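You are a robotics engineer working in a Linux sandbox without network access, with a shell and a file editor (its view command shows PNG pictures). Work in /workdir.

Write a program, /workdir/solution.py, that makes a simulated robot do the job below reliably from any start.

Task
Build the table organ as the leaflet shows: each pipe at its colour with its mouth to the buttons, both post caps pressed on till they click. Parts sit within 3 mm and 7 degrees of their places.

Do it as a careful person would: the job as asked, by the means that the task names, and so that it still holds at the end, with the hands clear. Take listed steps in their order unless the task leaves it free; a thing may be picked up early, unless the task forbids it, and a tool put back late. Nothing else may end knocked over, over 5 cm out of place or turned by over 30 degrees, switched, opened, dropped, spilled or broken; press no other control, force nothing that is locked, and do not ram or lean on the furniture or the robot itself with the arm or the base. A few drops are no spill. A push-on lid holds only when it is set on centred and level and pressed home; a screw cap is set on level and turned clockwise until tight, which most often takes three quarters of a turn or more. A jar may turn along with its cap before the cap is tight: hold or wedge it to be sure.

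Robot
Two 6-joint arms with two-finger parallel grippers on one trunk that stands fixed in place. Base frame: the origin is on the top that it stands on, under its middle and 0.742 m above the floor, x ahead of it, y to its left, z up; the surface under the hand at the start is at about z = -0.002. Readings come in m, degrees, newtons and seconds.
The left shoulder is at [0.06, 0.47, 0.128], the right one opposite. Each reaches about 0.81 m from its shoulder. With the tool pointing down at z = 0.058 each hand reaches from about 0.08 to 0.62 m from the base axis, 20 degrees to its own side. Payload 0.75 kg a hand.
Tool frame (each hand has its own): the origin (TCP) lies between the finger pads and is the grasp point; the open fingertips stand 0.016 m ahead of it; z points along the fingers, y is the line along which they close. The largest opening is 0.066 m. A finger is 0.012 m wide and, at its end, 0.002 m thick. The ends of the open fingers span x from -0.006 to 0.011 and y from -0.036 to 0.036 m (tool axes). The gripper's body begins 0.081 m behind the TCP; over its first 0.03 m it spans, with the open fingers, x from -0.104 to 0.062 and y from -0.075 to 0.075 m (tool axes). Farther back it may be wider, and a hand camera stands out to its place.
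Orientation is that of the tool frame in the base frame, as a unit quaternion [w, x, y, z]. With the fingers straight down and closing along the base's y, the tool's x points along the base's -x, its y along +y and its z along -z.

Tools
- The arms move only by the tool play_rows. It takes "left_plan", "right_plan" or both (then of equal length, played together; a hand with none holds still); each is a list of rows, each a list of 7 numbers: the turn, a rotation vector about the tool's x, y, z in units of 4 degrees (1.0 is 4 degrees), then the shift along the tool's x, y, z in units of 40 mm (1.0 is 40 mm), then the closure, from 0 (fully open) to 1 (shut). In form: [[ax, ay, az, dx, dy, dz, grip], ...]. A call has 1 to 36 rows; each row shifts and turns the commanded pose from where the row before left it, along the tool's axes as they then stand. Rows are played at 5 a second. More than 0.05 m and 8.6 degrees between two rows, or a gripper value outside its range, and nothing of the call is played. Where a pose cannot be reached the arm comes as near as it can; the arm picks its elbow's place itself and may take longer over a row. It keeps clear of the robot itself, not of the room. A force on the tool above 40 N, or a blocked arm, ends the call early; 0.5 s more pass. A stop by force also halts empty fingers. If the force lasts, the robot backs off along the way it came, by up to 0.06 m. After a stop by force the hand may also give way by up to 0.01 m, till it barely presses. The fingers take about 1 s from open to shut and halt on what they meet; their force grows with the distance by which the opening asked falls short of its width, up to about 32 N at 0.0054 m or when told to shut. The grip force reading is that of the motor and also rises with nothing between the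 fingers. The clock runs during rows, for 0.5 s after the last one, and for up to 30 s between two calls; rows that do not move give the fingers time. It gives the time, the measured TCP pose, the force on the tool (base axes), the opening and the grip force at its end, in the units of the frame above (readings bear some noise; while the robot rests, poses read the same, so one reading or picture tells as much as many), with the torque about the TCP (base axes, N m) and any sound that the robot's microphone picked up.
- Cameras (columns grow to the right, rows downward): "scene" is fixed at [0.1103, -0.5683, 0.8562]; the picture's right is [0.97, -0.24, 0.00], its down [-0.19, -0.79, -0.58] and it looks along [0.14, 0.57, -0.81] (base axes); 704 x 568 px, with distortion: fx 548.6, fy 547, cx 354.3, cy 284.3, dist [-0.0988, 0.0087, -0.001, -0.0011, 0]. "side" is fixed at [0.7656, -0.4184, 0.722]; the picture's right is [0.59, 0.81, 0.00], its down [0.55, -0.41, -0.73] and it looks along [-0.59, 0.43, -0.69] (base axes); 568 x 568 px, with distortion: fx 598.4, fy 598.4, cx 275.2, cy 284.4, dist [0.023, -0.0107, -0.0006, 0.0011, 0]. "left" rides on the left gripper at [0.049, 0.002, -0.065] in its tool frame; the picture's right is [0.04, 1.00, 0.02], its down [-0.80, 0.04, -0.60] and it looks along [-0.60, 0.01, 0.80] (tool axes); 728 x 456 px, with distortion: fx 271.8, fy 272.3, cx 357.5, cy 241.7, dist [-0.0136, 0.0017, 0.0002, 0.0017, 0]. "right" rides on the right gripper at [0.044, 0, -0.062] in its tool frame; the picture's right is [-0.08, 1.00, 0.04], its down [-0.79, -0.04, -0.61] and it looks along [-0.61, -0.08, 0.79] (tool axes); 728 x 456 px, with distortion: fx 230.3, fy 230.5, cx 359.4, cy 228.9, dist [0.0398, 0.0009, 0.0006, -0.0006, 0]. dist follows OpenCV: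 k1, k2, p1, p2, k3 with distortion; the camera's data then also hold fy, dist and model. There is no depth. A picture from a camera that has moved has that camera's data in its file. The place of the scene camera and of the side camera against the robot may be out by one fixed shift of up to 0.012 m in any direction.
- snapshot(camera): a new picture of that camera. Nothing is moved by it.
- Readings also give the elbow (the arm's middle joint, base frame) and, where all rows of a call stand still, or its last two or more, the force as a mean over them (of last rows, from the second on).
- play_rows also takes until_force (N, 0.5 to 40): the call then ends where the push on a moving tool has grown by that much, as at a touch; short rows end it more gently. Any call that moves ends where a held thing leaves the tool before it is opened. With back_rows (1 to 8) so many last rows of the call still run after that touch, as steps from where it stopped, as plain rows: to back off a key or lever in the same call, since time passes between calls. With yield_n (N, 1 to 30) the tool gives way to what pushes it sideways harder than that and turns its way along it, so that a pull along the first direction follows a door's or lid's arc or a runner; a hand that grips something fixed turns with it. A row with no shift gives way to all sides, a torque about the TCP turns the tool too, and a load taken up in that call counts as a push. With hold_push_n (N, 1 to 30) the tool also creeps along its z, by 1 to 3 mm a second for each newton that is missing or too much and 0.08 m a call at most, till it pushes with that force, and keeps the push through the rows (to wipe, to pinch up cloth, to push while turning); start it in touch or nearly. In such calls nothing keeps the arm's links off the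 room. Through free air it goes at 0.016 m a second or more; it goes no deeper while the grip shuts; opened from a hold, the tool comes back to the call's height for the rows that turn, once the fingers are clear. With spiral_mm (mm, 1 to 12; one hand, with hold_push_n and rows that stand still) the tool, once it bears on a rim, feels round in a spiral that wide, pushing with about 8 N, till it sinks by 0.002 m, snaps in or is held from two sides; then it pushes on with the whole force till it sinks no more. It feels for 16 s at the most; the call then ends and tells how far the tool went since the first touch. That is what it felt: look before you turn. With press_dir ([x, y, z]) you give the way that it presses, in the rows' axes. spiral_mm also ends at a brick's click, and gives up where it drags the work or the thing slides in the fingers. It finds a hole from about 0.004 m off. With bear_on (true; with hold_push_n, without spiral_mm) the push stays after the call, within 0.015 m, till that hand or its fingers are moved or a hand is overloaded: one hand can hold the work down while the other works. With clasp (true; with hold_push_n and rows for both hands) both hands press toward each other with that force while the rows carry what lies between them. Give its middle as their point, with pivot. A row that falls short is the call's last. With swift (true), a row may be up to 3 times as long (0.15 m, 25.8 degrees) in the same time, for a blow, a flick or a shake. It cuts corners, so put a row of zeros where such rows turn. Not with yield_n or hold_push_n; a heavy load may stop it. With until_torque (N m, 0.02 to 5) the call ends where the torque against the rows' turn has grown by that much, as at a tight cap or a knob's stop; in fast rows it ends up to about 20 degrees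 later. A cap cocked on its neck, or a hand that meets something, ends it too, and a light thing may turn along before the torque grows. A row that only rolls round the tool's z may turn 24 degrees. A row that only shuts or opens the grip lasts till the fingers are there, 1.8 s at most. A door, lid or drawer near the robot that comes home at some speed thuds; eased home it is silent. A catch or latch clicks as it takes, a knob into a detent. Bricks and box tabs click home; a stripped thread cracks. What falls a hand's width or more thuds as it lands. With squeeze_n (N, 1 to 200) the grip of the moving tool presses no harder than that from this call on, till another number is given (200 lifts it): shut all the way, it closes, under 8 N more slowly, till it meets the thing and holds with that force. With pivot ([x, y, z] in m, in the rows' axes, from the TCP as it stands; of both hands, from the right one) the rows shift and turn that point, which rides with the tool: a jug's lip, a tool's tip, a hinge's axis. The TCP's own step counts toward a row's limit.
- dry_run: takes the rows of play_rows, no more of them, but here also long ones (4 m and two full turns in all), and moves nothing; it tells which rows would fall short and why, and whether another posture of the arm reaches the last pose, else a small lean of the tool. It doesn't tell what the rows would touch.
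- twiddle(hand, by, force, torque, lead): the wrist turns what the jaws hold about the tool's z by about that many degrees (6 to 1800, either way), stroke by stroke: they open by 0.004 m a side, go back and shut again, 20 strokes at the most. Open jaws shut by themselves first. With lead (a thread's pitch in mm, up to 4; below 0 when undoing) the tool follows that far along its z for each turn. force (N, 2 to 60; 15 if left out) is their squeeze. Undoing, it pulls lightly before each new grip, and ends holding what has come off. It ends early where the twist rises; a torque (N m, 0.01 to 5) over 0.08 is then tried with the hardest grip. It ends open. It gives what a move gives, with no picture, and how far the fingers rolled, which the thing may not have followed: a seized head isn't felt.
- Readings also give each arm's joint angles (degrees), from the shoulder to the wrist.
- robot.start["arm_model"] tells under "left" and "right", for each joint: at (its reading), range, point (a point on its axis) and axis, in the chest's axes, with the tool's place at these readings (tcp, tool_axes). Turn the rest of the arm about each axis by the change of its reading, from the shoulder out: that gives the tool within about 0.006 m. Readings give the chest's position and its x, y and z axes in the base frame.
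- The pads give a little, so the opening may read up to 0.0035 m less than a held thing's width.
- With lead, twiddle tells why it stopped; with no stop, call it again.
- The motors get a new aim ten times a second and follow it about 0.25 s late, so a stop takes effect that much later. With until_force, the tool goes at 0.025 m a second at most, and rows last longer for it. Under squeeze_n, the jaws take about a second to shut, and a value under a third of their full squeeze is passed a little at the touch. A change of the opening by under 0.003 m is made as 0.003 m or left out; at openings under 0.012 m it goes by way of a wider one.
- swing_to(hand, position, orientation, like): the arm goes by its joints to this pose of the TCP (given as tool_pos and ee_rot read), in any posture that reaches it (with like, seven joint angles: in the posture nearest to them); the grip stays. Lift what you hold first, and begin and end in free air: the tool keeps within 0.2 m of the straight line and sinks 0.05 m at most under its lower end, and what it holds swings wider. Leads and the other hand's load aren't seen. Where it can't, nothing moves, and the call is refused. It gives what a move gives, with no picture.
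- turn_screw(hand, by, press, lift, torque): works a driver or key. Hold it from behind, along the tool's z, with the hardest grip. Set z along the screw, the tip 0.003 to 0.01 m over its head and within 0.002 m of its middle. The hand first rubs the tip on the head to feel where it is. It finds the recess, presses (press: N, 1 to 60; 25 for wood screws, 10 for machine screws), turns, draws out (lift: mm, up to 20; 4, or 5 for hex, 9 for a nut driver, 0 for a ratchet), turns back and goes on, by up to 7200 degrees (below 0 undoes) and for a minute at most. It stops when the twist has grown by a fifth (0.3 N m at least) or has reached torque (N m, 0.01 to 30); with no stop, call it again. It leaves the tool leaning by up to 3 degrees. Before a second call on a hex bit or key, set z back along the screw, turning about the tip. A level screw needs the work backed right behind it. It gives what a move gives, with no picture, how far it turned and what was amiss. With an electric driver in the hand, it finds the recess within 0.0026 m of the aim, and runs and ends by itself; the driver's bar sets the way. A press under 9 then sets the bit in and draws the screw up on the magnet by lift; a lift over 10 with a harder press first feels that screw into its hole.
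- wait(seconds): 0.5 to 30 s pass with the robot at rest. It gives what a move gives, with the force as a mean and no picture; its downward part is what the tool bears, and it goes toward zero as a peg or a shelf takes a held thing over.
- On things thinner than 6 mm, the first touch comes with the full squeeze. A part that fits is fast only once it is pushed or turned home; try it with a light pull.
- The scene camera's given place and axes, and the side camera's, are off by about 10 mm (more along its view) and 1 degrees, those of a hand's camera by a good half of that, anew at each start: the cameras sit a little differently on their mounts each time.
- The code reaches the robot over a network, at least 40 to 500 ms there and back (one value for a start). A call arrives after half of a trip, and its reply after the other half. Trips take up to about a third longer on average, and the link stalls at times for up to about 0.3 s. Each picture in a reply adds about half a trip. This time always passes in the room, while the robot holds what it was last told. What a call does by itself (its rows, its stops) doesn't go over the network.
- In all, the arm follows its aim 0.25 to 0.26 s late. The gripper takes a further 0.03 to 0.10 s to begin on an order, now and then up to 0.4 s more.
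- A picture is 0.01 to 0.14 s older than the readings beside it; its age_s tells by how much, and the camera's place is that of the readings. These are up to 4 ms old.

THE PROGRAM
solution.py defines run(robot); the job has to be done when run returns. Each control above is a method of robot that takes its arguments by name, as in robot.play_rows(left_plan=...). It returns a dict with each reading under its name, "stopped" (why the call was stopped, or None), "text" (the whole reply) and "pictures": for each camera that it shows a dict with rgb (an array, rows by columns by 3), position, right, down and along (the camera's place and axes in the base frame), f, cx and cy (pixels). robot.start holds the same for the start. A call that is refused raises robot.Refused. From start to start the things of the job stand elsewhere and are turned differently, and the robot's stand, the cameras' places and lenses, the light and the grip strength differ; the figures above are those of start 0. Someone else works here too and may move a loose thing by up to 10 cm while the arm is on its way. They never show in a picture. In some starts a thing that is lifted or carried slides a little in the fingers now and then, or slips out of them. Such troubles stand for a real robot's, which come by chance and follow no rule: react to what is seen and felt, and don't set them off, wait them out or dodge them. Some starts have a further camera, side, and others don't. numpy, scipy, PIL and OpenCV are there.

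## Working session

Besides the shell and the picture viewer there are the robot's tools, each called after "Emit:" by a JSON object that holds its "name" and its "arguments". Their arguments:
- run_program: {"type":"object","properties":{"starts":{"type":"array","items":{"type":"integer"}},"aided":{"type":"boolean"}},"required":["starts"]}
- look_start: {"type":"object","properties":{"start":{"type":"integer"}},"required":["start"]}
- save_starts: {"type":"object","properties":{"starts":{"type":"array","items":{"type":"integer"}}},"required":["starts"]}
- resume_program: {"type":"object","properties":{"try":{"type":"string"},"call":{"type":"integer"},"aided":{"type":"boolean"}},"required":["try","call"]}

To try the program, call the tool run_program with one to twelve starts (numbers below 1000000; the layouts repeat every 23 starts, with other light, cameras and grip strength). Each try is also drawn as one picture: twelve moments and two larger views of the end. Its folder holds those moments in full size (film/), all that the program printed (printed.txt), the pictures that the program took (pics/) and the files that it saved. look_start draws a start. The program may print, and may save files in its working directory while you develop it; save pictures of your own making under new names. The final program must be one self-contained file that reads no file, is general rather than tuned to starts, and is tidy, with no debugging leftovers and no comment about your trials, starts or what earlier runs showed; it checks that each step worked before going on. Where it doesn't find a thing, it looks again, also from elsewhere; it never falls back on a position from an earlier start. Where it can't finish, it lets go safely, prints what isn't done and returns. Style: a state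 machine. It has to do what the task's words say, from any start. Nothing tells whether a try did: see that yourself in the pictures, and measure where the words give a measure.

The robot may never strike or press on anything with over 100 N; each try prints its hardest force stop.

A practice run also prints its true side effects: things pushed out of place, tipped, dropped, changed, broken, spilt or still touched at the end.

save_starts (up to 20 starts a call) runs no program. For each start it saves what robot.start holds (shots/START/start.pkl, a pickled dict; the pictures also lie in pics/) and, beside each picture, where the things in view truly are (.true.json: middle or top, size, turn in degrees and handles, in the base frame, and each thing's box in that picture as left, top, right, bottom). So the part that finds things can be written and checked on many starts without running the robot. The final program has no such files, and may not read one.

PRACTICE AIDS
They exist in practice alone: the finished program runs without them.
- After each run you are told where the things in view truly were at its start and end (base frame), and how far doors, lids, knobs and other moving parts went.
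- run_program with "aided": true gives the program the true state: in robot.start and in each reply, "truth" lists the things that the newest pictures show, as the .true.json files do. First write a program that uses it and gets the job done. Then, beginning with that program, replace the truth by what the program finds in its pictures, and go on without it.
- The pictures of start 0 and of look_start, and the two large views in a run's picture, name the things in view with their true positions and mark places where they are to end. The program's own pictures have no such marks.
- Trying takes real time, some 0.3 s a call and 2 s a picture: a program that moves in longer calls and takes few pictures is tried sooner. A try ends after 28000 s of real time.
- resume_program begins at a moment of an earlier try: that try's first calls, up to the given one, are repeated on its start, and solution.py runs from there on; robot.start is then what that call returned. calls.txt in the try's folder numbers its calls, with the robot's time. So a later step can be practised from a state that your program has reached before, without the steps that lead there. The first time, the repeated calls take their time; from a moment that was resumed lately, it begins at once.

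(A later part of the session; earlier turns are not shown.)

Emit:
{"name": "run_program", "arguments": {"starts": [0,2,4,6,7,8,9,11], "aided": true}}

```text
start 0: the program ran to its end; ended at 1783 s after 897 calls; force stops 0; side effects: none; picture: runs/019_start0/film.png
truly, at the start (base frame, m): pipe rack middle [0.191, -0.02, 0.017], turned 97.0 degrees; red tipped pipe middle [0.405, -0.258, 0.093], turned 1.0 degrees; organ button middle [0.257, 0.171, 0.023], turned 63.0 degrees; orange tipped pipe middle [0.353, 0.232, 0.085], turned -168.0 degrees; organ button middle [0.293, 0.224, 0.023], turned 120.0 degrees; yellow tipped pipe middle [0.41, -0.309, 0.078], turned -168.0 degrees; organ button middle [0.267, 0.297, 0.023], turned 39.0 degrees; green tipped pipe middle [0.359, 0.181, 0.074], turned 96.0 degrees; organ button middle [0.216, 0.301, 0.023], turned 67.0 degrees; teal tipped pipe middle [0.415, -0.359, 0.068], turned 96.0 degrees; organ button middle [0.323, -0.183, 0.023], turned 158.0 degrees; blue tipped pipe middle [0.343, 0.334, 0.063], turned 96.0 degrees; organ button middle [0.28, -0.235, 0.023], turned -154.0 degrees; purple tipped pipe middle [0.348, 0.283, 0.058], turned 0.0 degrees; organ button middle [0.283, -0.329, 0.023], turned -65.0 degrees; white tipped pipe middle [0.393, -0.178, 0.055], turned 92.0 degrees
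truly, at the end (base frame, m): pipe rack middle [0.348, -0.019, 0.103], turned 96.0 degrees; red tipped pipe middle [0.339, 0.075, 0.124], turned -84.0 degrees; organ button middle [0.273, 0.068, 0.05], turned 32.0 degrees; orange tipped pipe middle [0.341, 0.049, 0.115], turned -84.0 degrees; organ button middle [0.276, 0.041, 0.05], turned 93.0 degrees; yellow tipped pipe middle [0.344, 0.022, 0.109], turned -84.0 degrees; organ button middle [0.279, 0.015, 0.05], turned -172.0 degrees; green tipped pipe middle [0.347, -0.005, 0.105], turned -84.0 degrees; organ button middle [0.282, -0.012, 0.05], turned -113.0 degrees; teal tipped pipe middle [0.349, -0.032, 0.098], turned -84.0 degrees; organ button middle [0.293, -0.119, 0.05], turned 128.0 degrees; blue tipped pipe middle [0.353, -0.059, 0.093], turned -84.0 degrees; organ button middle [0.287, -0.066, 0.05], turned 85.0 degrees; purple tipped pipe middle [0.355, -0.085, 0.088], turned -84.0 degrees; organ button middle [0.284, -0.039, 0.05], turned 115.0 degrees; white tipped pipe middle [0.357, -0.112, 0.086], turned -84.0 degrees
Setback: the brass cap was not seen in its place
The organ is built.

start 2: the program ran to its end; ended at 2037 s after 970 calls; force stops 0; side effects: none; picture: runs/019_start2/film.png
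truly, at the start (base frame, m): pipe rack middle [0.222, -0.031, 0.014], turned 103.0 degrees; red tipped pipe middle [0.467, -0.234, 0.093], turned 103.0 degrees; organ button middle [0.281, 0.217, 0.02], turned -175.0 degrees; orange tipped pipe middle [0.325, 0.364, 0.084], turned 17.0 degrees; organ button middle [0.247, 0.236, 0.02], turned -141.0 degrees; yellow tipped pipe middle [0.337, 0.312, 0.077], turned 10.0 degrees; organ button middle [0.235, 0.288, 0.02], turned -70.0 degrees; green tipped pipe middle [0.362, 0.21, 0.073], turned 109.0 degrees; organ button middle [0.223, 0.339, 0.02], turned -77.0 degrees; teal tipped pipe middle [0.455, -0.183, 0.067], turned -72.0 degrees; organ button middle [0.422, -0.176, 0.02], turned 15.0 degrees; blue tipped pipe middle [0.492, -0.337, 0.061], turned -173.0 degrees; organ button middle [0.405, -0.224, 0.02], turned -154.0 degrees; purple tipped pipe middle [0.48, -0.285, 0.056], turned 14.0 degrees; organ button middle [0.429, -0.278, 0.02], turned 155.0 degrees; white tipped pipe middle [0.35, 0.261, 0.053], turned -73.0 degrees
truly, at the end (base frame, m): pipe rack middle [0.373, 0.01, 0.103], turned 103.0 degrees; red tipped pipe middle [0.351, 0.105, 0.125], turned -77.0 degrees; organ button middle [0.285, 0.09, 0.048], turned -58.0 degrees; orange tipped pipe middle [0.357, 0.078, 0.116], turned -77.0 degrees; organ button middle [0.298, 0.036, 0.048], turned 35.0 degrees; yellow tipped pipe middle [0.364, 0.051, 0.109], turned -77.0 degrees; organ button middle [0.304, 0.009, 0.048], turned -160.0 degrees; green tipped pipe middle [0.37, 0.024, 0.105], turned -77.0 degrees; organ button middle [0.292, 0.063, 0.048], turned 133.0 degrees; teal tipped pipe middle [0.376, -0.004, 0.098], turned -77.0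 degrees; organ button middle [0.329, -0.099, 0.048], turned -77.0 degrees; blue tipped pipe middle [0.383, -0.03, 0.093], turned -77.0 degrees; organ button middle [0.323, -0.072, 0.048], turned 175.0 degrees; purple tipped pipe middle [0.389, -0.058, 0.088], turned -76.0 degrees; organ button middle [0.317, -0.046, 0.048], turned -26.0 degrees; white tipped pipe middle [0.395, -0.085, 0.085], turned -77.0 degrees
Setback: the brass cap was not seen in its place
The organ is built.

start 4: the program ran to its end; ended at 1809 s after 947 calls; force stops 0; side effects: none; picture: runs/019_start4/film.png
truly, at the start (base frame, m): pipe rack middle [0.23, -0.034, 0.012], turned 102.0 degrees; red tipped pipe middle [0.353, 0.288, 0.089], turned 102.0 degrees; organ button middle [0.308, 0.21, 0.018], turned -56.0 degrees; orange tipped pipe middle [0.462, -0.251, 0.08], turned -84.0 degrees; organ button middle [0.262, 0.216, 0.018], turned -173.0 degrees; yellow tipped pipe middle [0.483, -0.352, 0.074], turned 102.0 degrees; organ button middle [0.295, 0.26, 0.018], turned 78.0 degrees; green tipped pipe middle [0.452, -0.2, 0.07], turned 102.0 degrees; organ button middle [0.272, 0.329, 0.018], turned 119.0 degrees; teal tipped pipe middle [0.343, 0.338, 0.063], turned -163.0 degrees; organ button middle [0.352, -0.197, 0.018], turned 176.0 degrees; blue tipped pipe middle [0.473, -0.302, 0.058], turned 102.0 degrees; organ button middle [0.396, -0.254, 0.018], turned 125.0 degrees; purple tipped pipe middle [0.363, 0.237, 0.053], turned 6.0 degrees; organ button middle [0.429, -0.348, 0.018], turned -34.0 degrees; white tipped pipe middle [0.373, 0.186, 0.05], turned 108.0 degrees
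truly, at the end (base frame, m): pipe rack middle [0.38, -0.016, 0.098], turned 102.0 degrees; red tipped pipe middle [0.361, 0.077, 0.12], turned -78.0 degrees; organ button middle [0.301, 0.037, 0.045], turned 65.0 degrees; orange tipped pipe middle [0.366, 0.051, 0.111], turned -78.0 degrees; organ button middle [0.313, -0.016, 0.045], turned 96.0 degrees; yellow tipped pipe middle [0.371, 0.024, 0.105], turned -78.0 degrees; organ button middle [0.307, 0.011, 0.045], turned -70.0 degrees; green tipped pipe middle [0.377, -0.003, 0.101], turned -78.0 degrees; organ button middle [0.296, 0.064, 0.045], turned -30.0 degrees; teal tipped pipe middle [0.382, -0.03, 0.094], turned -78.0 degrees; organ button middle [0.329, -0.096, 0.045], turned 147.0 degrees; blue tipped pipe middle [0.389, -0.056, 0.089], turned -78.0 degrees; organ button middle [0.318, -0.043, 0.045], turned 35.0 degrees; purple tipped pipe middle [0.393, -0.083, 0.084], turned -78.0 degrees; organ button middle [0.324, -0.07, 0.045], turned 26.0 degrees; white tipped pipe middle [0.399, -0.109, 0.081], turned -79.0 degrees
Setback: no free way for the right arm
The organ is built.

start 6: the program ran to its end; ended at 2000 s after 942 calls; force stops 0; side effects: none; picture: runs/019_start6/film.png
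truly, at the start (base frame, m): pipe rack middle [0.277, 0.08, 0.017], turned 96.0 degrees; red tipped pipe middle [0.431, 0.381, 0.096], turned 95.0 degrees; organ button middle [0.406, 0.249, 0.023], turned -105.0 degrees; orange tipped pipe middle [0.441, 0.276, 0.087], turned -177.0 degrees; organ button middle [0.314, 0.305, 0.023], turned -159.0 degrees; yellow tipped pipe middle [0.489, -0.233, 0.08], turned 95.0 degrees; organ button middle [0.282, 0.327, 0.023], turned -177.0 degrees; green tipped pipe middle [0.427, 0.434, 0.076], turned 101.0 degrees; organ button middle [0.343, 0.455, 0.023], turned 149.0 degrees; teal tipped pipe middle [0.484, -0.18, 0.069], turned -177.0 degrees; organ button middle [0.416, -0.108, 0.023], turned -50.0 degrees; blue tipped pipe middle [0.436, 0.329, 0.064], turned 95.0 degrees; organ button middle [0.347, -0.209, 0.023], turned 179.0 degrees; purple tipped pipe middle [0.494, -0.286, 0.059], turned 101.0 degrees; organ button middle [0.402, -0.237, 0.023], turned 101.0 degrees; white tipped pipe middle [0.479, -0.127, 0.056], turned 95.0 degrees
truly, at the end (base frame, m): pipe rack middle [0.423, 0.074, 0.105], turned 95.0 degrees; red tipped pipe middle [0.414, 0.171, 0.128], turned -85.0 degrees; organ button middle [0.347, 0.164, 0.051], turned -41.0 degrees; orange tipped pipe middle [0.417, 0.143, 0.119], turned -85.0 degrees; organ button middle [0.352, 0.109, 0.051], turned 109.0 degrees; yellow tipped pipe middle [0.419, 0.115, 0.112], turned -85.0 degrees; organ button middle [0.354, 0.081, 0.051], turned 62.0 degrees; green tipped pipe middle [0.422, 0.088, 0.108], turned -85.0 degrees; organ button middle [0.349, 0.136, 0.051], turned -30.0 degrees; teal tipped pipe middle [0.425, 0.06, 0.101], turned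 -85.0 degrees; organ button middle [0.365, -0.03, 0.051], turned -81.0 degrees; blue tipped pipe middle [0.426, 0.031, 0.096], turned -85.0 degrees; organ button middle [0.357, 0.053, 0.051], turned 88.0 degrees; purple tipped pipe middle [0.429, 0.004, 0.09], turned -84.0 degrees; organ button middle [0.36, 0.025, 0.051], turned -48.0 degrees; white tipped pipe middle [0.432, -0.024, 0.088], turned -85.0 degrees
The organ is built.

start 7: the program ran to its end; ended at 1780 s after 874 calls; force stops 0; side effects: none; picture: runs/019_start7/film.png
truly, at the start (base frame, m): pipe rack middle [0.242, 0.017, 0.011], turned 91.0 degrees; red tipped pipe middle [0.437, -0.248, 0.092], turned -88.0 degrees; organ button middle [0.34, 0.207, 0.017], turned 155.0 degrees; orange tipped pipe middle [0.42, 0.274, 0.083], turned -82.0 degrees; organ button middle [0.361, 0.25, 0.017], turned -124.0 degrees; yellow tipped pipe middle [0.422, 0.219, 0.075], turned -178.0 degrees; organ button middle [0.31, 0.324, 0.017], turned -147.0 degrees; green tipped pipe middle [0.441, -0.356, 0.071], turned 8.0 degrees; organ button middle [0.311, 0.419, 0.017], turned 60.0 degrees; teal tipped pipe middle [0.439, -0.302, 0.065], turned 92.0 degrees; organ button middle [0.346, -0.194, 0.017], turned -171.0 degrees; blue tipped pipe middle [0.436, -0.194, 0.059], turned -93.0 degrees; organ button middle [0.376, -0.263, 0.017], turned -89.0 degrees; purple tipped pipe middle [0.419, 0.328, 0.054], turned 176.0 degrees; organ button middle [0.362, -0.297, 0.017], turned 86.0 degrees; white tipped pipe middle [0.417, 0.382, 0.051], turned 92.0 degrees
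truly, at the end (base frame, m): pipe rack middle [0.395, 0.01, 0.102], turned 92.0 degrees; red tipped pipe middle [0.391, 0.11, 0.124], turned -88.0 degrees; organ button middle [0.324, 0.079, 0.046], turned -84.0 degrees; orange tipped pipe middle [0.393, 0.082, 0.115], turned -88.0 degrees; organ button middle [0.325, 0.051, 0.046], turned 27.0 degrees; yellow tipped pipe middle [0.394, 0.053, 0.108], turned -88.0 degrees; organ button middle [0.326, 0.022, 0.046], turned 63.0 degrees; green tipped pipe middle [0.394, 0.025, 0.104], turned -88.0 degrees; organ button middle [0.323, 0.108, 0.046], turned -120.0 degrees; teal tipped pipe middle [0.395, -0.004, 0.097], turned -88.0 degrees; organ button middle [0.329, -0.092, 0.046], turned 160.0 degrees; blue tipped pipe middle [0.396, -0.032, 0.092], turned -88.0 degrees; organ button middle [0.327, -0.035, 0.046], turned 122.0 degrees; purple tipped pipe middle [0.397, -0.061, 0.086], turned -88.0 degrees; organ button middle [0.326, -0.006, 0.046], turned 145.0 degrees; white tipped pipe middle [0.398, -0.089, 0.084], turned -88.0 degrees
Setback: the white button has shifted in the fingers
Setback: the white button has shifted in the fingers
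The organ is built.

start 8: the program ran to its end; ended at 1926 s after 982 calls; force stops 0; side effects: none; picture: runs/019_start8/film.png
truly, at the start (base frame, m): pipe rack middle [0.258, 0.084, 0.017], turned 94.0 degrees; red tipped pipe middle [0.464, -0.156, 0.095], turned -86.0 degrees; organ button middle [0.38, 0.305, 0.023], turned 168.0 degrees; orange tipped pipe middle [0.429, 0.4, 0.086], turned -88.0 degrees; organ button middle [0.345, 0.36, 0.023], turned 28.0 degrees; yellow tipped pipe middle [0.436, 0.295, 0.079], turned 94.0 degrees; organ button middle [0.324, 0.393, 0.023], turned 2.0 degrees; green tipped pipe middle [0.426, 0.452, 0.076], turned 94.0 degrees; organ button middle [0.305, 0.515, 0.016], turned 164.0 degrees; teal tipped pipe middle [0.471, -0.26, 0.069], turned 94.0 degrees; organ button middle [0.373, -0.09, 0.023], turned -7.0 degrees; blue tipped pipe middle [0.432, 0.348, 0.064], turned 178.0 degrees; organ button middle [0.425, -0.159, 0.023], turned -154.0 degrees; purple tipped pipe middle [0.468, -0.208, 0.058], turned 94.0 degrees; organ button middle [0.332, -0.211, 0.023], turned -143.0 degrees; white tipped pipe middle [0.461, -0.103, 0.056], turned 94.0 degrees
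truly, at the end (base frame, m): pipe rack middle [0.415, 0.093, 0.105], turned -86.0 degrees; red tipped pipe middle [0.409, 0.189, 0.127], turned -86.0 degrees; organ button middle [0.347, 0.13, 0.051], turned -78.0 degrees; orange tipped pipe middle [0.411, 0.162, 0.118], turned -86.0 degrees; organ button middle [0.348, 0.102, 0.051], turned -120.0 degrees; yellow tipped pipe middle [0.412, 0.134, 0.111], turned -86.0 degrees; organ button middle [0.343, 0.185, 0.051], turned 154.0 degrees; green tipped pipe middle [0.414, 0.107, 0.107], turned -86.0 degrees; organ button middle [0.344, 0.157, 0.051], turned 16.0 degrees; teal tipped pipe middle [0.416, 0.079, 0.1], turned -86.0 degrees; organ button middle [0.354, -0.008, 0.051], turned -38.0 degrees; blue tipped pipe middle [0.418, 0.052, 0.095], turned -87.0 degrees; organ button middle [0.353, 0.02, 0.051], turned -92.0 degrees; purple tipped pipe middle [0.419, 0.024, 0.09], turned -86.0 degrees; organ button middle [0.349, 0.075, 0.051], turned 96.0 degrees; white tipped pipe middle [0.421, -0.003, 0.087], turned -86.0 degrees
Setback: no way was found to bring the white button to its seat
Setback: no way was found to bring the white button to its seat
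Setback: no way was found to bring the white button to its seat
Setback: the white button was not seen in its place
The organ is built.

start 9: the program ran to its end; ended at 1745 s after 877 calls; force stops 0; side effects: none; picture: runs/019_start9/film.png
truly, at the start (base frame, m): pipe rack middle [0.228, 0.002, 0.014], turned 92.0 degrees; red tipped pipe middle [0.42, 0.188, 0.092], turned 90.0 degrees; organ button middle [0.37, 0.226, 0.02], turned -160.0 degrees; orange tipped pipe middle [0.422, -0.267, 0.083], turned 90.0 degrees; organ button middle [0.315, 0.24, 0.02], turned -78.0 degrees; yellow tipped pipe middle [0.42, 0.293, 0.076], turned -84.0 degrees; organ button middle [0.35, 0.323, 0.02], turned 85.0 degrees; green tipped pipe middle [0.42, 0.346, 0.072], turned 90.0 degrees; organ button middle [0.468, 0.418, 0.012], turned -68.0 degrees; teal tipped pipe middle [0.422, -0.319, 0.066], turned 174.0 degrees; organ button middle [0.368, -0.236, 0.02], turned -86.0 degrees; blue tipped pipe middle [0.422, -0.214, 0.061], turned 90.0 degrees; organ button middle [0.294, -0.269, 0.02], turned -165.0 degrees; purple tipped pipe middle [0.422, -0.372, 0.055], turned -6.0 degrees; organ button middle [0.339, -0.329, 0.02], turned -130.0 degrees; white tipped pipe middle [0.42, 0.241, 0.053], turned 6.0 degrees
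truly, at the end (base frame, m): pipe rack middle [0.384, -0.017, 0.102], turned 91.0 degrees; red tipped pipe middle [0.382, 0.08, 0.124], turned -89.0 degrees; organ button middle [0.316, 0.051, 0.048], turned -159.0 degrees; orange tipped pipe middle [0.383, 0.052, 0.115], turned -89.0 degrees; organ button middle [0.317, -0.005, 0.048], turned 102.0 degrees; yellow tipped pipe middle [0.383, 0.024, 0.108], turned -89.0 degrees; organ button middle [0.316, 0.023, 0.048], turned 26.0 degrees; green tipped pipe middle [0.384, -0.004, 0.104], turned -89.0 degrees; organ button middle [0.315, 0.078, 0.048], turned -157.0 degrees; teal tipped pipe middle [0.384, -0.031, 0.097], turned -89.0 degrees; organ button middle [0.318, -0.06, 0.048], turned -145.0 degrees; blue tipped pipe middle [0.385, -0.059, 0.092], turned -89.0 degrees; organ button middle [0.319, -0.116, 0.048], turned 44.0 degrees; purple tipped pipe middle [0.385, -0.087, 0.087], turned -89.0 degrees; organ button middle [0.317, -0.033, 0.048], turned 80.0 degrees; white tipped pipe middle [0.385, -0.115, 0.084], turned -89.0 degrees
Setback: no way was found to bring the white button to its seat
Setback: no way was found to bring the white button to its seat
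Setback: no way was found to bring the white button to its seat
The organ is built.

start 11: the program ran to its end; ended at 1996 s after 988 calls; force stops 0; side effects: none; picture: runs/019_start11/film.png
truly, at the start (base frame, m): pipe rack middle [0.256, -0.026, 0.01], turned -88.0 degrees; red tipped pipe middle [0.443, 0.146, 0.086], turned -8.0 degrees; organ button middle [0.319, 0.15, 0.016], turned -80.0 degrees; orange tipped pipe middle [0.421, -0.399, 0.078], turned -86.0 degrees; organ button middle [0.371, 0.204, 0.016], turned 65.0 degrees; yellow tipped pipe middle [0.425, -0.296, 0.071], turned 88.0 degrees; organ button middle [0.362, 0.263, 0.016], turned 151.0 degrees; green tipped pipe middle [0.449, 0.3, 0.067], turned 90.0 degrees; organ button middle [0.401, 0.316, 0.016], turned -97.0 degrees; teal tipped pipe middle [0.423, -0.347, 0.061], turned 89.0 degrees; organ button middle [0.355, -0.216, 0.016], turned 25.0 degrees; blue tipped pipe middle [0.447, 0.249, 0.056], turned 175.0 degrees; organ button middle [0.291, -0.287, 0.016], turned 71.0 degrees; purple tipped pipe middle [0.445, 0.198, 0.05], turned 176.0 degrees; organ button middle [0.356, -0.333, 0.016], turned 34.0 degrees; white tipped pipe middle [0.428, -0.245, 0.048], turned 4.0 degrees
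truly, at the end (base frame, m): pipe rack middle [0.401, -0.052, 0.096], turned -93.0 degrees; red tipped pipe middle [0.406, 0.042, 0.117], turned -93.0 degrees; organ button middle [0.341, 0.046, 0.043], turned -89.0 degrees; orange tipped pipe middle [0.405, 0.015, 0.109], turned -93.0 degrees; organ button middle [0.338, -0.008, 0.043], turned -175.0 degrees; yellow tipped pipe middle [0.403, -0.011, 0.102], turned -93.0 degrees; organ button middle [0.336, -0.035, 0.043], turned 92.0 degrees; green tipped pipe middle [0.402, -0.039, 0.098], turned -93.0 degrees; organ button middle [0.339, 0.019, 0.043], turned 113.0 degrees; teal tipped pipe middle [0.4, -0.066, 0.092], turned -93.0 degrees; organ button middle [0.332, -0.116, 0.043], turned -6.0 degrees; blue tipped pipe middle [0.399, -0.092, 0.086], turned -93.0 degrees; organ button middle [0.335, -0.062, 0.043], turned -109.0 degrees; purple tipped pipe middle [0.397, -0.119, 0.081], turned -93.0 degrees; organ button middle [0.333, -0.089, 0.043], turned -117.0 degrees; white tipped pipe middle [0.396, -0.147, 0.079], turned -93.0 degrees
Setback: the green pipe did not go in
Setback: no way was found to bring the white button to its seat
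Setback: no way was found to bring the white button to its seat
Setback: no way was found to bring the white button to its seat
The organ is built.
```

```bash
cd /workdir && for s in 0 2 4 7 8 9 11; do echo == $s; grep -n "SETBACK\|STOPPED\|REFUSED\|TEXT" runs/019_start$s/log.txt | grep -v "TEXT play_rows.*felt\|spiral" | cut -c1-200 | head -30; done
```

```text
== 0
134: 138  293.1 p42  TEXT play_rows the right tool went since the first touch: [-0.0014, -0.0022, -0.0003]
184: 168  350.1 p52  TEXT play_rows the left tool went since the first touch: [0.0003, 0.0, -0.0006]
210: 187  376.3 p57  TEXT play_rows heard: snap
217: 193  387.0 p58  SETBACK pick the brass cap was not seen in its place
279: 259  499.1 p78  TEXT play_rows the right tool went since the first touch: [0.0002, -0.0001, -0.0007]
304: 279  526.3 p83  TEXT play_rows heard: snap
343: 310  594.9 p90  STOPPED play_rows stopped in row 3 (left hand): it sank and bears again, or is held from two sides; the commanded pose is now the measured one
344: 310  594.9 p90  TEXT play_rows the left tool went since the first touch: [0.0003, -0.0007, -0.0104] | stopped in row 3 (left hand): it sank and bears again, or is held from two sides; the command
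400: 349  671.0 p102 STOPPED play_rows stopped in row 3 (right hand): it sank and bears again, or is held from two sides; the commanded pose is now the measured one
401: 349  671.0 p102 TEXT play_rows the right tool went since the first touch: [-0.0005, 0.0, -0.0098] | stopped in row 3 (right hand): it sank and bears again, or is held from two sides; the commande
457: 383  748.3 p113 TEXT play_rows the left tool went since the first touch: [-0.0014, 0.0007, -0.0006]
515: 423  837.9 p125 STOPPED play_rows stopped in row 3 (right hand): it sank and bears again, or is held from two sides; the commanded pose is now the measured one
516: 423  837.9 p125 TEXT play_rows the right tool went since the first touch: [-0.0011, 0.0032, -0.0117] | stopped in row 3 (right hand): it sank and bears again, or is held from two sides; the comma
573: 461  923.0 p137 STOPPED play_rows stopped in row 3 (right hand): it sank and bears again, or is held from two sides; the commanded pose is now the measured one
574: 461  923.0 p137 TEXT play_rows the right tool went since the first touch: [0.0007, 0.0004, -0.0101] | stopped in row 3 (right hand): it sank and bears again, or is held from two sides; the comman
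658: 521 1060.0 p153 TEXT play_rows the right tool went since the first touch: [0.0015, 0.0014, -0.0005]
740: 578 1172.6 p168 STOPPED play_rows stopped in row 3 (right hand): it sank and bears again, or is held from two sides; the commanded pose is now the measured one
741: 578 1172.6 p168 TEXT play_rows the right tool went since the first touch: [-0.0007, 0.0002, -0.0103] | stopped in row 3 (right hand): it sank and bears again, or is held from two sides; the comma
801: 620 1259.3 p181 STOPPED play_rows stopped in row 3 (right hand): it sank and bears again, or is held from two sides; the commanded pose is now the measured one
802: 620 1259.3 p181 TEXT play_rows the right tool went since the first touch: [-0.0002, 0.0, -0.0098] | stopped in row 3 (right hand): it sank and bears again, or is held from two sides; the commande
854: 652 1328.8 p191 TEXT play_rows the left tool went since the first touch: [0.0003, -0.0005, 0.0]
904: 682 1388.2 p201 STOPPED play_rows stopped in row 3 (left hand): it sank and bears again, or is held from two sides; the commanded pose is now the measured one
905: 682 1388.2 p201 TEXT play_rows the left tool went since the first touch: [-0.0007, 0.0007, -0.0028] | stopped in row 3 (left hand): it sank and bears again, or is held from two sides; the command
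955: 711 1445.4 p211 TEXT play_rows the left tool went since the first touch: [0.0085, 0.0025, -0.0013]
973: 721 1474.4 p215 TEXT play_rows the left tool went since the first touch: [-0.0013, 0.0005, -0.0001]
1023: 750 1530.8 p225 TEXT play_rows the left tool went since the first touch: [-0.0005, 0.0012, -0.0001]
1075: 782 1587.4 p235 STOPPED play_rows stopped in row 3 (right hand): it sank and bears again, or is held from two sides; the commanded pose is now the measured one
1076: 782 1587.4 p235 TEXT play_rows the right tool went since the first touch: [0.0, 0.0003, -0.0138] | stopped in row 3 (right hand): it sank and bears again, or is held from two sides; the commande
1126: 813 1659.8 p245 TEXT play_rows the right tool went since the first touch: [0.0, -0.0004, 0.0]
1176: 842 1700.6 p255 STOPPED play_rows stopped in row 3 (right hand): it sank and bears again, or is held from two sides; the commanded pose is now the measured one
== 2
132: 138  288.5 p42  TEXT play_rows the left tool went since the first touch: [-0.0006, 0.0013, -0.0003]
182: 167  353.2 p52  TEXT play_rows the left tool went since the first touch: [-0.0027, 0.0005, -0.0007]
206: 184  378.8 p57  TEXT play_rows heard: snap
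213: 190  392.4 p58  SETBACK pick the brass cap was not seen in its place
286: 272  540.8 p83  STOPPED play_rows stopped in row 3 (right hand): it sank and bears again, or is held from two sides; the commanded pose is now the measured one
287: 272  540.8 p83  TEXT play_rows the right tool went since the first touch: [-0.0001, 0.002, -0.0092] | stopped in row 3 (right hand): it sank and bears again, or is held from two sides; the comman
313: 289  566.5 p88  TEXT play_rows heard: snap
354: 323  655.6 p96  TEXT play_rows the left tool went since the first touch: [0.0001, 0.0, -0.0003]
409: 355  724.0 p107 TEXT play_rows the left tool went since the first touch: [-0.0021, 0.0034, -0.0003]
466: 392  793.5 p119 STOPPED play_rows stopped in row 3 (left hand): it sank and bears again, or is held from two sides; the commanded pose is now the measured one
467: 392  793.5 p119 TEXT play_rows the left tool went since the first touch: [-0.0014, 0.0006, -0.05] | stopped in row 3 (left hand): it sank and bears again, or is held from two sides; the commanded
590: 478  972.8 p145 STOPPED play_rows stopped in row 3 (right hand): it sank and bears again, or is held from two sides; the commanded pose is now the measured one
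591: 478  972.8 p145 TEXT play_rows the right tool went since the first touch: [0.0007, 0.0005, -0.0148] | stopped in row 3 (right hand): it sank and bears again, or is held from two sides; the comman
687: 555 1124.5 p168 STOPPED play_rows stopped in row 3 (right hand): it sank and bears again, or is held from two sides; the commanded pose is now the measured one
688: 555 1124.5 p168 TEXT play_rows the right tool went since the first touch: [-0.0001, 0.0022, -0.0381] | stopped in row 3 (right hand): it sank and bears again, or is held from two sides; the comma
699: 562 1136.3 p170 STOPPED play_rows stopped in row 3 (right hand): it sank and bears again, or is held from two sides; the commanded pose is now the measured one
700: 562 1136.3 p170 TEXT play_rows the right tool went since the first touch: [0.0001, -0.0011, -0.0103] | stopped in row 3 (right hand): it sank and bears again, or is held from two sides; the comma
779: 624 1270.0 p187 STOPPED play_rows stopped in row 3 (right hand): it sank and bears again, or is held from two sides; the commanded pose is now the measured one
780: 624 1270.0 p187 TEXT play_rows the right tool went since the first touch: [-0.0006, 0.0004, -0.0492] | stopped in row 3 (right hand): it sank and bears again, or is held from two sides; the comma
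862: 682 1395.8 p202 TEXT play_rows the right tool went since the first touch: [0.0001, -0.0013, -0.0435]
873: 689 1421.5 p204 TEXT play_rows the right tool went since the first touch: [-0.001, -0.0011, -0.0004]
924: 719 1488.3 p214 TEXT play_rows the left tool went since the first touch: [-0.0015, 0.002, -0.0001]
974: 748 1555.3 p224 TEXT play_rows the left tool went since the first touch: [0.0008, -0.0002, 0.0]
1024: 778 1621.0 p234 TEXT play_rows the left tool went since the first touch: [0.0007, -0.0007, -0.0001]
1074: 808 1687.7 p244 TEXT play_rows the left tool went since the first touch: [0.0044, -0.0017, -0.0005]
1092: 818 1715.9 p248 STOPPED play_rows stopped in row 3 (left hand): it sank and bears again, or is held from two sides; the commanded pose is now the measured one
1093: 818 1715.9 p248 TEXT play_rows the left tool went since the first touch: [-0.0011, 0.0013, -0.0045] | stopped in row 3 (left hand): it sank and bears again, or is held from two sides; the comman
1144: 850 1791.7 p258 TEXT play_rows the right tool went since the first touch: [-0.0012, -0.0015, -0.0001]
1194: 880 1852.2 p268 STOPPED play_rows stopped in row 3 (right hand): it sank and bears again, or is held from two sides; the commanded pose is now the measured one
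1195: 880 1852.2 p268 TEXT play_rows the right tool went since the first touch: [0.0014, -0.0005, -0.0096] | stopped in row 3 (right hand): it sank and bears again, or is held from two sides; the comm
== 4
151: 177  344.4 p54  TEXT play_rows the right tool went since the first touch: [-0.0005, -0.0014, -0.001]
205: 210  399.2 p65  STOPPED play_rows stopped in row 3 (left hand): it sank and bears again, or is held from two sides; the commanded pose is now the measured one
206: 210  399.2 p65  TEXT play_rows the left tool went since the first touch: [-0.0003, 0.0003, -0.0082] | stopped in row 3 (left hand): it sank and bears again, or is held from two sides; the command
231: 229  424.5 p70  TEXT play_rows heard: snap
269: 257  481.6 p77  TEXT play_rows the right tool went since the first touch: [-0.0001, 0.0002, 0.0]
294: 275  503.7 p82  TEXT play_rows heard: snap
334: 307  563.5 p90  STOPPED play_rows stopped in row 3 (right hand): it sank and bears again, or is held from two sides; the commanded pose is now the measured one
335: 307  563.5 p90  TEXT play_rows the right tool went since the first touch: [-0.001, 0.0004, -0.0476] | stopped in row 3 (right hand): it sank and bears again, or is held from two sides; the comman
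417: 373  694.5 p108 STOPPED play_rows stopped in row 3 (right hand): it sank and bears again, or is held from two sides; the commanded pose is now the measured one
418: 373  694.5 p108 TEXT play_rows the right tool went since the first touch: [0.0008, 0.0, -0.0097] | stopped in row 3 (right hand): it sank and bears again, or is held from two sides; the commanded
443: 383  709.9 p112 SETBACK pick no free way for the right arm
486: 416  767.1 p122 STOPPED play_rows stopped in row 3 (right hand): it sank and bears again, or is held from two sides; the commanded pose is now the measured one
487: 416  767.1 p122 TEXT play_rows the right tool went since the first touch: [-0.0003, -0.0001, -0.0114] | stopped in row 3 (right hand): it sank and bears again, or is held from two sides; the comm
544: 452  847.0 p134 TEXT play_rows the left tool went since the first touch: [-0.0018, 0.0016, -0.0003]
620: 508  963.6 p148 TEXT play_rows the right tool went since the first touch: [-0.0005, 0.0006, -0.0002]
677: 545 1027.5 p160 STOPPED play_rows stopped in row 3 (right hand): it sank and bears again, or is held from two sides; the commanded pose is now the measured one
678: 545 1027.5 p160 TEXT play_rows the right tool went since the first touch: [-0.0004, 0.0001, -0.0104] | stopped in row 3 (right hand): it sank and bears again, or is held from two sides; the comma
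762: 606 1152.9 p176 TEXT play_rows the right tool went since the first touch: [-0.0008, 0.0004, -0.0002]
837: 663 1263.2 p190 STOPPED play_rows stopped in row 3 (right hand): it sank and bears again, or is held from two sides; the commanded pose is now the measured one
838: 663 1263.2 p190 TEXT play_rows the right tool went since the first touch: [0.0001, 0.0, -0.0054] | stopped in row 3 (right hand): it sank and bears again, or is held from two sides; the commanded
849: 670 1287.4 p192 TEXT play_rows the right tool went since the first touch: [0.0009, 0.0003, -0.0002]
901: 700 1349.6 p202 TEXT play_rows the left tool went since the first touch: [0.0006, -0.0002, 0.0001]
951: 729 1391.7 p212 STOPPED play_rows stopped in row 3 (left hand): it sank and bears again, or is held from two sides; the commanded pose is now the measured one
952: 729 1391.7 p212 TEXT play_rows the left tool went since the first touch: [-0.0006, 0.0001, -0.0144] | stopped in row 3 (left hand): it sank and bears again, or is held from two sides; the command
1003: 760 1458.9 p222 TEXT play_rows the left tool went since the first touch: [0.0002, -0.0009, 0.0]
1053: 789 1514.9 p232 STOPPED play_rows stopped in row 3 (left hand): it sank and bears again, or is held from two sides; the commanded pose is now the measured one
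1054: 789 1514.9 p232 TEXT play_rows the left tool went since the first touch: [0.0022, -0.0011, -0.0075] | stopped in row 3 (left hand): it sank and bears again, or is held from two sides; the comman
1105: 823 1587.7 p242 TEXT play_rows the right tool went since the first touch: [0.0008, -0.0001, 0.0]
1155: 853 1648.9 p252 TEXT play_rows the right tool went since the first touch: [-0.0011, -0.0021, 0.0]
1205: 882 1687.2 p262 STOPPED play_rows stopped in row 3 (right hand): it sank and bears again, or is held from two sides; the commanded pose is now the measured one
== 7
128: 139  296.7 p42  TEXT play_rows the left tool went since the first touch: [-0.0017, -0.0015, -0.0008]
182: 171  352.6 p53  STOPPED play_rows stopped in row 3 (left hand): it sank and bears again, or is held from two sides; the commanded pose is now the measured one
183: 171  352.6 p53  TEXT play_rows the left tool went since the first touch: [0.0001, 0.0014, -0.0095] | stopped in row 3 (left hand): it sank and bears again, or is held from two sides; the commande
208: 189  377.5 p58  TEXT play_rows heard: snap
242: 214  419.7 p64  STOPPED play_rows stopped in row 3 (right hand): it sank and bears again, or is held from two sides; the commanded pose is now the measured one
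243: 214  419.7 p64  TEXT play_rows the right tool went since the first touch: [0.0002, 0.0007, -0.0083] | stopped in row 3 (right hand): it sank and bears again, or is held from two sides; the comman
268: 231  442.8 p69  TEXT play_rows heard: snap
307: 261  517.8 p76  TEXT play_rows the right tool went since the first touch: [0.0006, -0.0013, -0.0005]
363: 296  594.0 p87  TEXT play_rows the left tool went since the first touch: [-0.0015, -0.0009, -0.0004]
418: 328  657.9 p98  TEXT play_rows the left tool went since the first touch: [-0.0008, -0.0016, -0.0005]
474: 364  738.5 p109 TEXT play_rows the right tool went since the first touch: [0.0016, -0.001, -0.0005]
532: 404  828.5 p122 TEXT play_rows the right tool went since the first touch: [0.0009, -0.0006, -0.0005]
587: 436  875.8 p133 STOPPED play_rows stopped in row 3 (right hand): it sank and bears again, or is held from two sides; the commanded pose is now the measured one
588: 436  875.8 p133 TEXT play_rows the right tool went since the first touch: [-0.0008, -0.0019, -0.0492] | stopped in row 3 (right hand): it sank and bears again, or is held from two sides; the comm
665: 492 1003.3 p148 TEXT play_rows the right tool went since the first touch: [-0.0005, -0.0014, -0.0005]
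740: 546 1123.5 p162 TEXT play_rows the right tool went since the first touch: [-0.0008, -0.0013, -0.0006]
791: 577 1191.5 p172 TEXT play_rows the left tool went since the first touch: [0.0008, -0.0004, 0.0]
841: 607 1249.3 p182 STOPPED play_rows stopped in row 3 (left hand): it sank and bears again, or is held from two sides; the commanded pose is now the measured one
842: 607 1249.3 p182 TEXT play_rows the left tool went since the first touch: [0.0004, 0.0003, -0.0149] | stopped in row 3 (left hand): it sank and bears again, or is held from two sides; the commande
892: 639 1316.7 p192 TEXT play_rows the left tool went since the first touch: [0.0093, 0.0054, -0.0018]
901: 642 1317.5 p194 SETBACK lower the white button has shifted in the fingers
931: 662 1350.2 p201 STOPPED play_rows stopped in row 3 (left hand): it sank and bears again, or is held from two sides; the commanded pose is now the measured one
932: 662 1350.2 p201 TEXT play_rows the left tool went since the first touch: [-0.0003, 0.0011, -0.0157] | stopped in row 3 (left hand): it sank and bears again, or is held from two sides; the command
982: 691 1408.4 p211 TEXT play_rows the left tool went since the first touch: [0.0054, 0.0087, -0.0008]
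1000: 701 1426.9 p215 STOPPED play_rows stopped in row 3 (left hand): it sank and bears again, or is held from two sides; the commanded pose is now the measured one
1001: 701 1426.9 p215 TEXT play_rows the left tool went since the first touch: [0.0037, 0.0016, -0.0064] | stopped in row 3 (left hand): it sank and bears again, or is held from two sides; the command
1009: 704 1427.8 p217 SETBACK lower the white button has shifted in the fingers
1039: 724 1475.1 p224 TEXT play_rows the left tool went since the first touch: [-0.0008, 0.0, -0.0002]
1090: 756 1542.0 p234 TEXT play_rows the right tool went since the first touch: [-0.0004, -0.0003, 0.0]
1140: 786 1612.8 p244 TEXT play_rows the right tool went since the first touch: [0.0004, 0.0008, 0.0]
== 8
127: 139  279.6 p42  STOPPED play_rows stopped in row 3 (left hand): it sank and bears again, or is held from two sides; the commanded pose is now the measured one
128: 139  279.6 p42  TEXT play_rows the left tool went since the first touch: [0.0002, 0.0004, -0.0171] | stopped in row 3 (left hand): it sank and bears again, or is held from two sides; the commande
179: 170  343.7 p52  TEXT play_rows the left tool went since the first touch: [-0.0013, 0.0009, -0.0002]
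205: 189  374.9 p57  TEXT play_rows heard: snap
239: 214  430.8 p63  TEXT play_rows the right tool went since the first touch: [-0.0018, -0.0002, -0.0004]
265: 233  461.8 p68  TEXT play_rows heard: snap
305: 264  525.8 p76  STOPPED play_rows stopped in row 3 (left hand): it sank and bears again, or is held from two sides; the commanded pose is now the measured one
306: 264  525.8 p76  TEXT play_rows the left tool went since the first touch: [-0.0035, 0.0026, -0.0395] | stopped in row 3 (left hand): it sank and bears again, or is held from two sides; the command
317: 271  551.4 p78  TEXT play_rows the left tool went since the first touch: [0.0015, -0.0014, -0.0005]
376: 311  629.3 p91  TEXT play_rows the left tool went since the first touch: [-0.0003, -0.0003, -0.0484]
431: 343  687.2 p102 STOPPED play_rows stopped in row 3 (left hand): it sank and bears again, or is held from two sides; the commanded pose is now the measured one
432: 343  687.2 p102 TEXT play_rows the left tool went since the first touch: [0.0004, -0.0001, -0.0097] | stopped in row 3 (left hand): it sank and bears again, or is held from two sides; the command
499: 390  781.0 p116 TEXT play_rows the left tool went since the first touch: [-0.002, 0.0011, -0.0482]
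556: 430  866.4 p128 STOPPED play_rows stopped in row 3 (right hand): it sank and bears again, or is held from two sides; the commanded pose is now the measured one
557: 430  866.4 p128 TEXT play_rows the right tool went since the first touch: [0.0014, -0.0006, -0.0375] | stopped in row 3 (right hand): it sank and bears again, or is held from two sides; the comma
568: 437  891.4 p130 TEXT play_rows the right tool went since the first touch: [0.0003, -0.0024, -0.0005]
641: 489  996.0 p143 STOPPED play_rows stopped in row 3 (right hand): it sank and bears again, or is held from two sides; the commanded pose is now the measured one
642: 489  996.0 p143 TEXT play_rows the right tool went since the first touch: [0.0002, 0.0, -0.0074] | stopped in row 3 (right hand): it sank and bears again, or is held from two sides; the commanded
699: 525 1053.2 p155 STOPPED play_rows stopped in row 3 (right hand): it sank and bears again, or is held from two sides; the commanded pose is now the measured one
700: 525 1053.2 p155 TEXT play_rows the right tool went since the first touch: [0.0, 0.0, -0.0097] | stopped in row 3 (right hand): it sank and bears again, or is held from two sides; the commanded po
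782: 590 1168.6 p173 STOPPED play_rows stopped in row 3 (right hand): it sank and bears again, or is held from two sides; the commanded pose is now the measured one
783: 590 1168.6 p173 TEXT play_rows the right tool went since the first touch: [0.0001, 0.0007, -0.0274] | stopped in row 3 (right hand): it sank and bears again, or is held from two sides; the comman
794: 597 1182.4 p175 STOPPED play_rows stopped in row 3 (right hand): it sank and bears again, or is held from two sides; the commanded pose is now the measured one
795: 597 1182.4 p175 TEXT play_rows the right tool went since the first touch: [0.0001, 0.0001, -0.0125] | stopped in row 3 (right hand): it sank and bears again, or is held from two sides; the comman
826: 613 1203.7 p181 SETBACK chain no way was found to bring the white button to its seat
834: 619 1209.9 p184 SETBACK chain no way was found to bring the white button to its seat
842: 624 1215.7 p187 SETBACK chain no way was found to bring the white button to its seat
885: 657 1304.2 p195 TEXT play_rows the left tool went since the first touch: [-0.0008, -0.0011, -0.0001]
935: 690 1373.0 p205 STOPPED play_rows stopped in row 3 (left hand): it sank and bears again, or is held from two sides; the commanded pose is now the measured one
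936: 690 1373.0 p205 TEXT play_rows the left tool went since the first touch: [0.0002, 0.0011, -0.0152] | stopped in row 3 (left hand): it sank and bears again, or is held from two sides; the commande
== 9
125: 139  285.6 p42  TEXT play_rows the right tool went since the first touch: [-0.0041, -0.0048, -0.0009]
175: 169  344.2 p52  TEXT play_rows the left tool went since the first touch: [-0.0027, 0.0019, -0.0005]
201: 190  372.8 p57  TEXT play_rows heard: snap
205: 192  376.5 p57  SETBACK chain no way was found to bring the brass cap to its seat
221: 206  400.6 p60  REFUSED swing_to it found no way there; nothing moved
237: 215  428.8 p63  TEXT play_rows the right tool went since the first touch: [-0.0018, -0.0001, -0.0006]
263: 233  457.2 p68  TEXT play_rows heard: snap
301: 262  518.8 p75  STOPPED play_rows stopped in row 3 (left hand): it sank and bears again, or is held from two sides; the commanded pose is now the measured one
302: 262  518.8 p75  TEXT play_rows the left tool went since the first touch: [0.001, -0.0007, -0.0425] | stopped in row 3 (left hand): it sank and bears again, or is held from two sides; the commande
313: 269  543.3 p77  TEXT play_rows the left tool went since the first touch: [-0.0033, 0.002, -0.0008]
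368: 301  590.0 p88  STOPPED play_rows stopped in row 3 (left hand): it sank and bears again, or is held from two sides; the commanded pose is now the measured one
369: 301  590.0 p88  TEXT play_rows the left tool went since the first touch: [0.0002, -0.0001, -0.0082] | stopped in row 3 (left hand): it sank and bears again, or is held from two sides; the command
426: 340  682.1 p100 TEXT play_rows the right tool went since the first touch: [0.0014, 0.0021, -0.0005]
485: 383  768.1 p113 STOPPED play_rows stopped in row 3 (left hand): it sank and bears again, or is held from two sides; the commanded pose is now the measured one
486: 383  768.1 p113 TEXT play_rows the left tool went since the first touch: [0.0013, -0.001, -0.0457] | stopped in row 3 (left hand): it sank and bears again, or is held from two sides; the commande
544: 423  857.5 p125 TEXT play_rows the right tool went since the first touch: [0.0007, 0.0016, -0.0004]
602: 459  921.9 p137 STOPPED play_rows stopped in row 3 (right hand): it sank and bears again, or is held from two sides; the commanded pose is now the measured one
603: 459  921.9 p137 TEXT play_rows the right tool went since the first touch: [-0.0012, 0.0009, -0.0116] | stopped in row 3 (right hand): it sank and bears again, or is held from two sides; the comma
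660: 495  980.9 p149 STOPPED play_rows stopped in row 3 (right hand): it sank and bears again, or is held from two sides; the commanded pose is now the measured one
661: 495  980.9 p149 TEXT play_rows the right tool went since the first touch: [-0.0001, 0.0006, -0.0104] | stopped in row 3 (right hand): it sank and bears again, or is held from two sides; the comma
745: 555 1117.0 p165 TEXT play_rows the right tool went since the first touch: [-0.0001, 0.0013, -0.0005]
796: 587 1181.6 p175 STOPPED play_rows stopped in row 3 (left hand): it sank and bears again, or is held from two sides; the commanded pose is now the measured one
797: 587 1181.6 p175 TEXT play_rows the left tool went since the first touch: [0.0, -0.0008, -0.0143] | stopped in row 3 (left hand): it sank and bears again, or is held from two sides; the commanded 
847: 618 1240.5 p185 STOPPED play_rows stopped in row 3 (left hand): it sank and bears again, or is held from two sides; the commanded pose is now the measured one
848: 618 1240.5 p185 TEXT play_rows the left tool went since the first touch: [0.0003, 0.0005, -0.0145] | stopped in row 3 (left hand): it sank and bears again, or is held from two sides; the commande
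898: 647 1280.5 p195 STOPPED play_rows stopped in row 3 (left hand): it sank and bears again, or is held from two sides; the commanded pose is now the measured one
899: 647 1280.5 p195 TEXT play_rows the left tool went since the first touch: [-0.0009, 0.0005, -0.0152] | stopped in row 3 (left hand): it sank and bears again, or is held from two sides; the command
950: 676 1335.8 p205 STOPPED play_rows stopped in row 3 (left hand): it sank and bears again, or is held from two sides; the commanded pose is now the measured one
951: 676 1335.8 p205 TEXT play_rows the left tool went since the first touch: [-0.003, -0.0015, -0.0156] | stopped in row 3 (left hand): it sank and bears again, or is held from two sides; the command
980: 692 1355.8 p211 SETBACK chain no way was found to bring the white button to its seat
== 11
141: 177  365.1 p54  TEXT play_rows the right tool went since the first touch: [-0.0016, -0.0009, -0.0004]
191: 207  429.6 p64  TEXT play_rows the left tool went since the first touch: [-0.0006, 0.0021, -0.0003]
216: 225  456.8 p69  TEXT play_rows heard: snap
266: 265  544.2 p77  TEXT play_rows the right tool went since the first touch: [-0.0047, -0.0026, -0.0002]
291: 285  572.5 p82  TEXT play_rows heard: snap
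337: 328  669.0 p92  STOPPED play_rows stopped in row 3 (right hand): it sank and bears again, or is held from two sides; the commanded pose is now the measured one
338: 328  669.0 p92  TEXT play_rows the right tool went since the first touch: [-0.0003, -0.0006, -0.0201] | stopped in row 3 (right hand): it sank and bears again, or is held from two sides; the comm
339: 329  669.0 p92  REFUSED swing_to it found no way there; nothing moved
350: 335  689.7 p94  STOPPED play_rows stopped in row 3 (right hand): it sank and bears again, or is held from two sides; the commanded pose is now the measured one
351: 335  689.7 p94  TEXT play_rows the right tool went since the first touch: [0.0014, 0.0006, -0.0041] | stopped in row 3 (right hand): it sank and bears again, or is held from two sides; the comman
352: 336  689.7 p94  REFUSED swing_to it found no way there; nothing moved
363: 342  712.7 p96  TEXT play_rows the right tool went since the first touch: [-0.0021, -0.0028, -0.0003]
374: 349  737.3 p98  TEXT play_rows the right tool went since the first touch: [-0.0002, -0.0002, -0.0044]
382: 352  738.2 p100 SETBACK lower the green pipe did not go in
411: 372  777.9 p107 STOPPED play_rows stopped in row 3 (right hand): it sank and bears again, or is held from two sides; the commanded pose is now the measured one
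412: 372  777.9 p107 TEXT play_rows the right tool went since the first touch: [-0.0005, -0.0007, -0.048] | stopped in row 3 (right hand): it sank and bears again, or is held from two sides; the comma
469: 410  859.7 p119 STOPPED play_rows stopped in row 3 (right hand): it sank and bears again, or is held from two sides; the commanded pose is now the measured one
470: 410  859.7 p119 TEXT play_rows the right tool went since the first touch: [0.0002, 0.0001, -0.0094] | stopped in row 3 (right hand): it sank and bears again, or is held from two sides; the comman
523: 443  923.7 p130 STOPPED play_rows stopped in row 3 (right hand): it sank and bears again, or is held from two sides; the commanded pose is now the measured one
524: 443  923.7 p130 TEXT play_rows the right tool went since the first touch: [-0.0002, -0.0002, -0.0101] | stopped in row 3 (right hand): it sank and bears again, or is held from two sides; the comm
583: 487 1008.7 p144 STOPPED play_rows stopped in row 3 (left hand): it sank and bears again, or is held from two sides; the commanded pose is now the measured one
584: 487 1008.7 p144 TEXT play_rows the left tool went since the first touch: [-0.0008, 0.002, -0.0368] | stopped in row 3 (left hand): it sank and bears again, or is held from two sides; the commande
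595: 494 1034.9 p146 TEXT play_rows the left tool went since the first touch: [-0.001, 0.0004, -0.0004]
652: 532 1119.9 p158 STOPPED play_rows stopped in row 3 (right hand): it sank and bears again, or is held from two sides; the commanded pose is now the measured one
653: 532 1119.9 p158 TEXT play_rows the right tool went since the first touch: [0.0011, 0.0006, -0.0281] | stopped in row 3 (right hand): it sank and bears again, or is held from two sides; the comman
664: 539 1146.3 p160 TEXT play_rows the right tool went since the first touch: [-0.0016, 0.0006, -0.0001]
739: 593 1275.3 p174 TEXT play_rows the right tool went since the first touch: [0.0014, -0.0017, -0.0003]
812: 643 1371.1 p187 STOPPED play_rows stopped in row 3 (right hand): it sank and bears again, or is held from two sides; the commanded pose is now the measured one
813: 643 1371.1 p187 TEXT play_rows the right tool went since the first touch: [-0.0004, -0.0039, -0.0377] | stopped in row 3 (right hand): it sank and bears again, or is held from two sides; the comm
824: 650 1398.8 p189 TEXT play_rows the right tool went since the first touch: [-0.0004, -0.0017, -0.0003]
```

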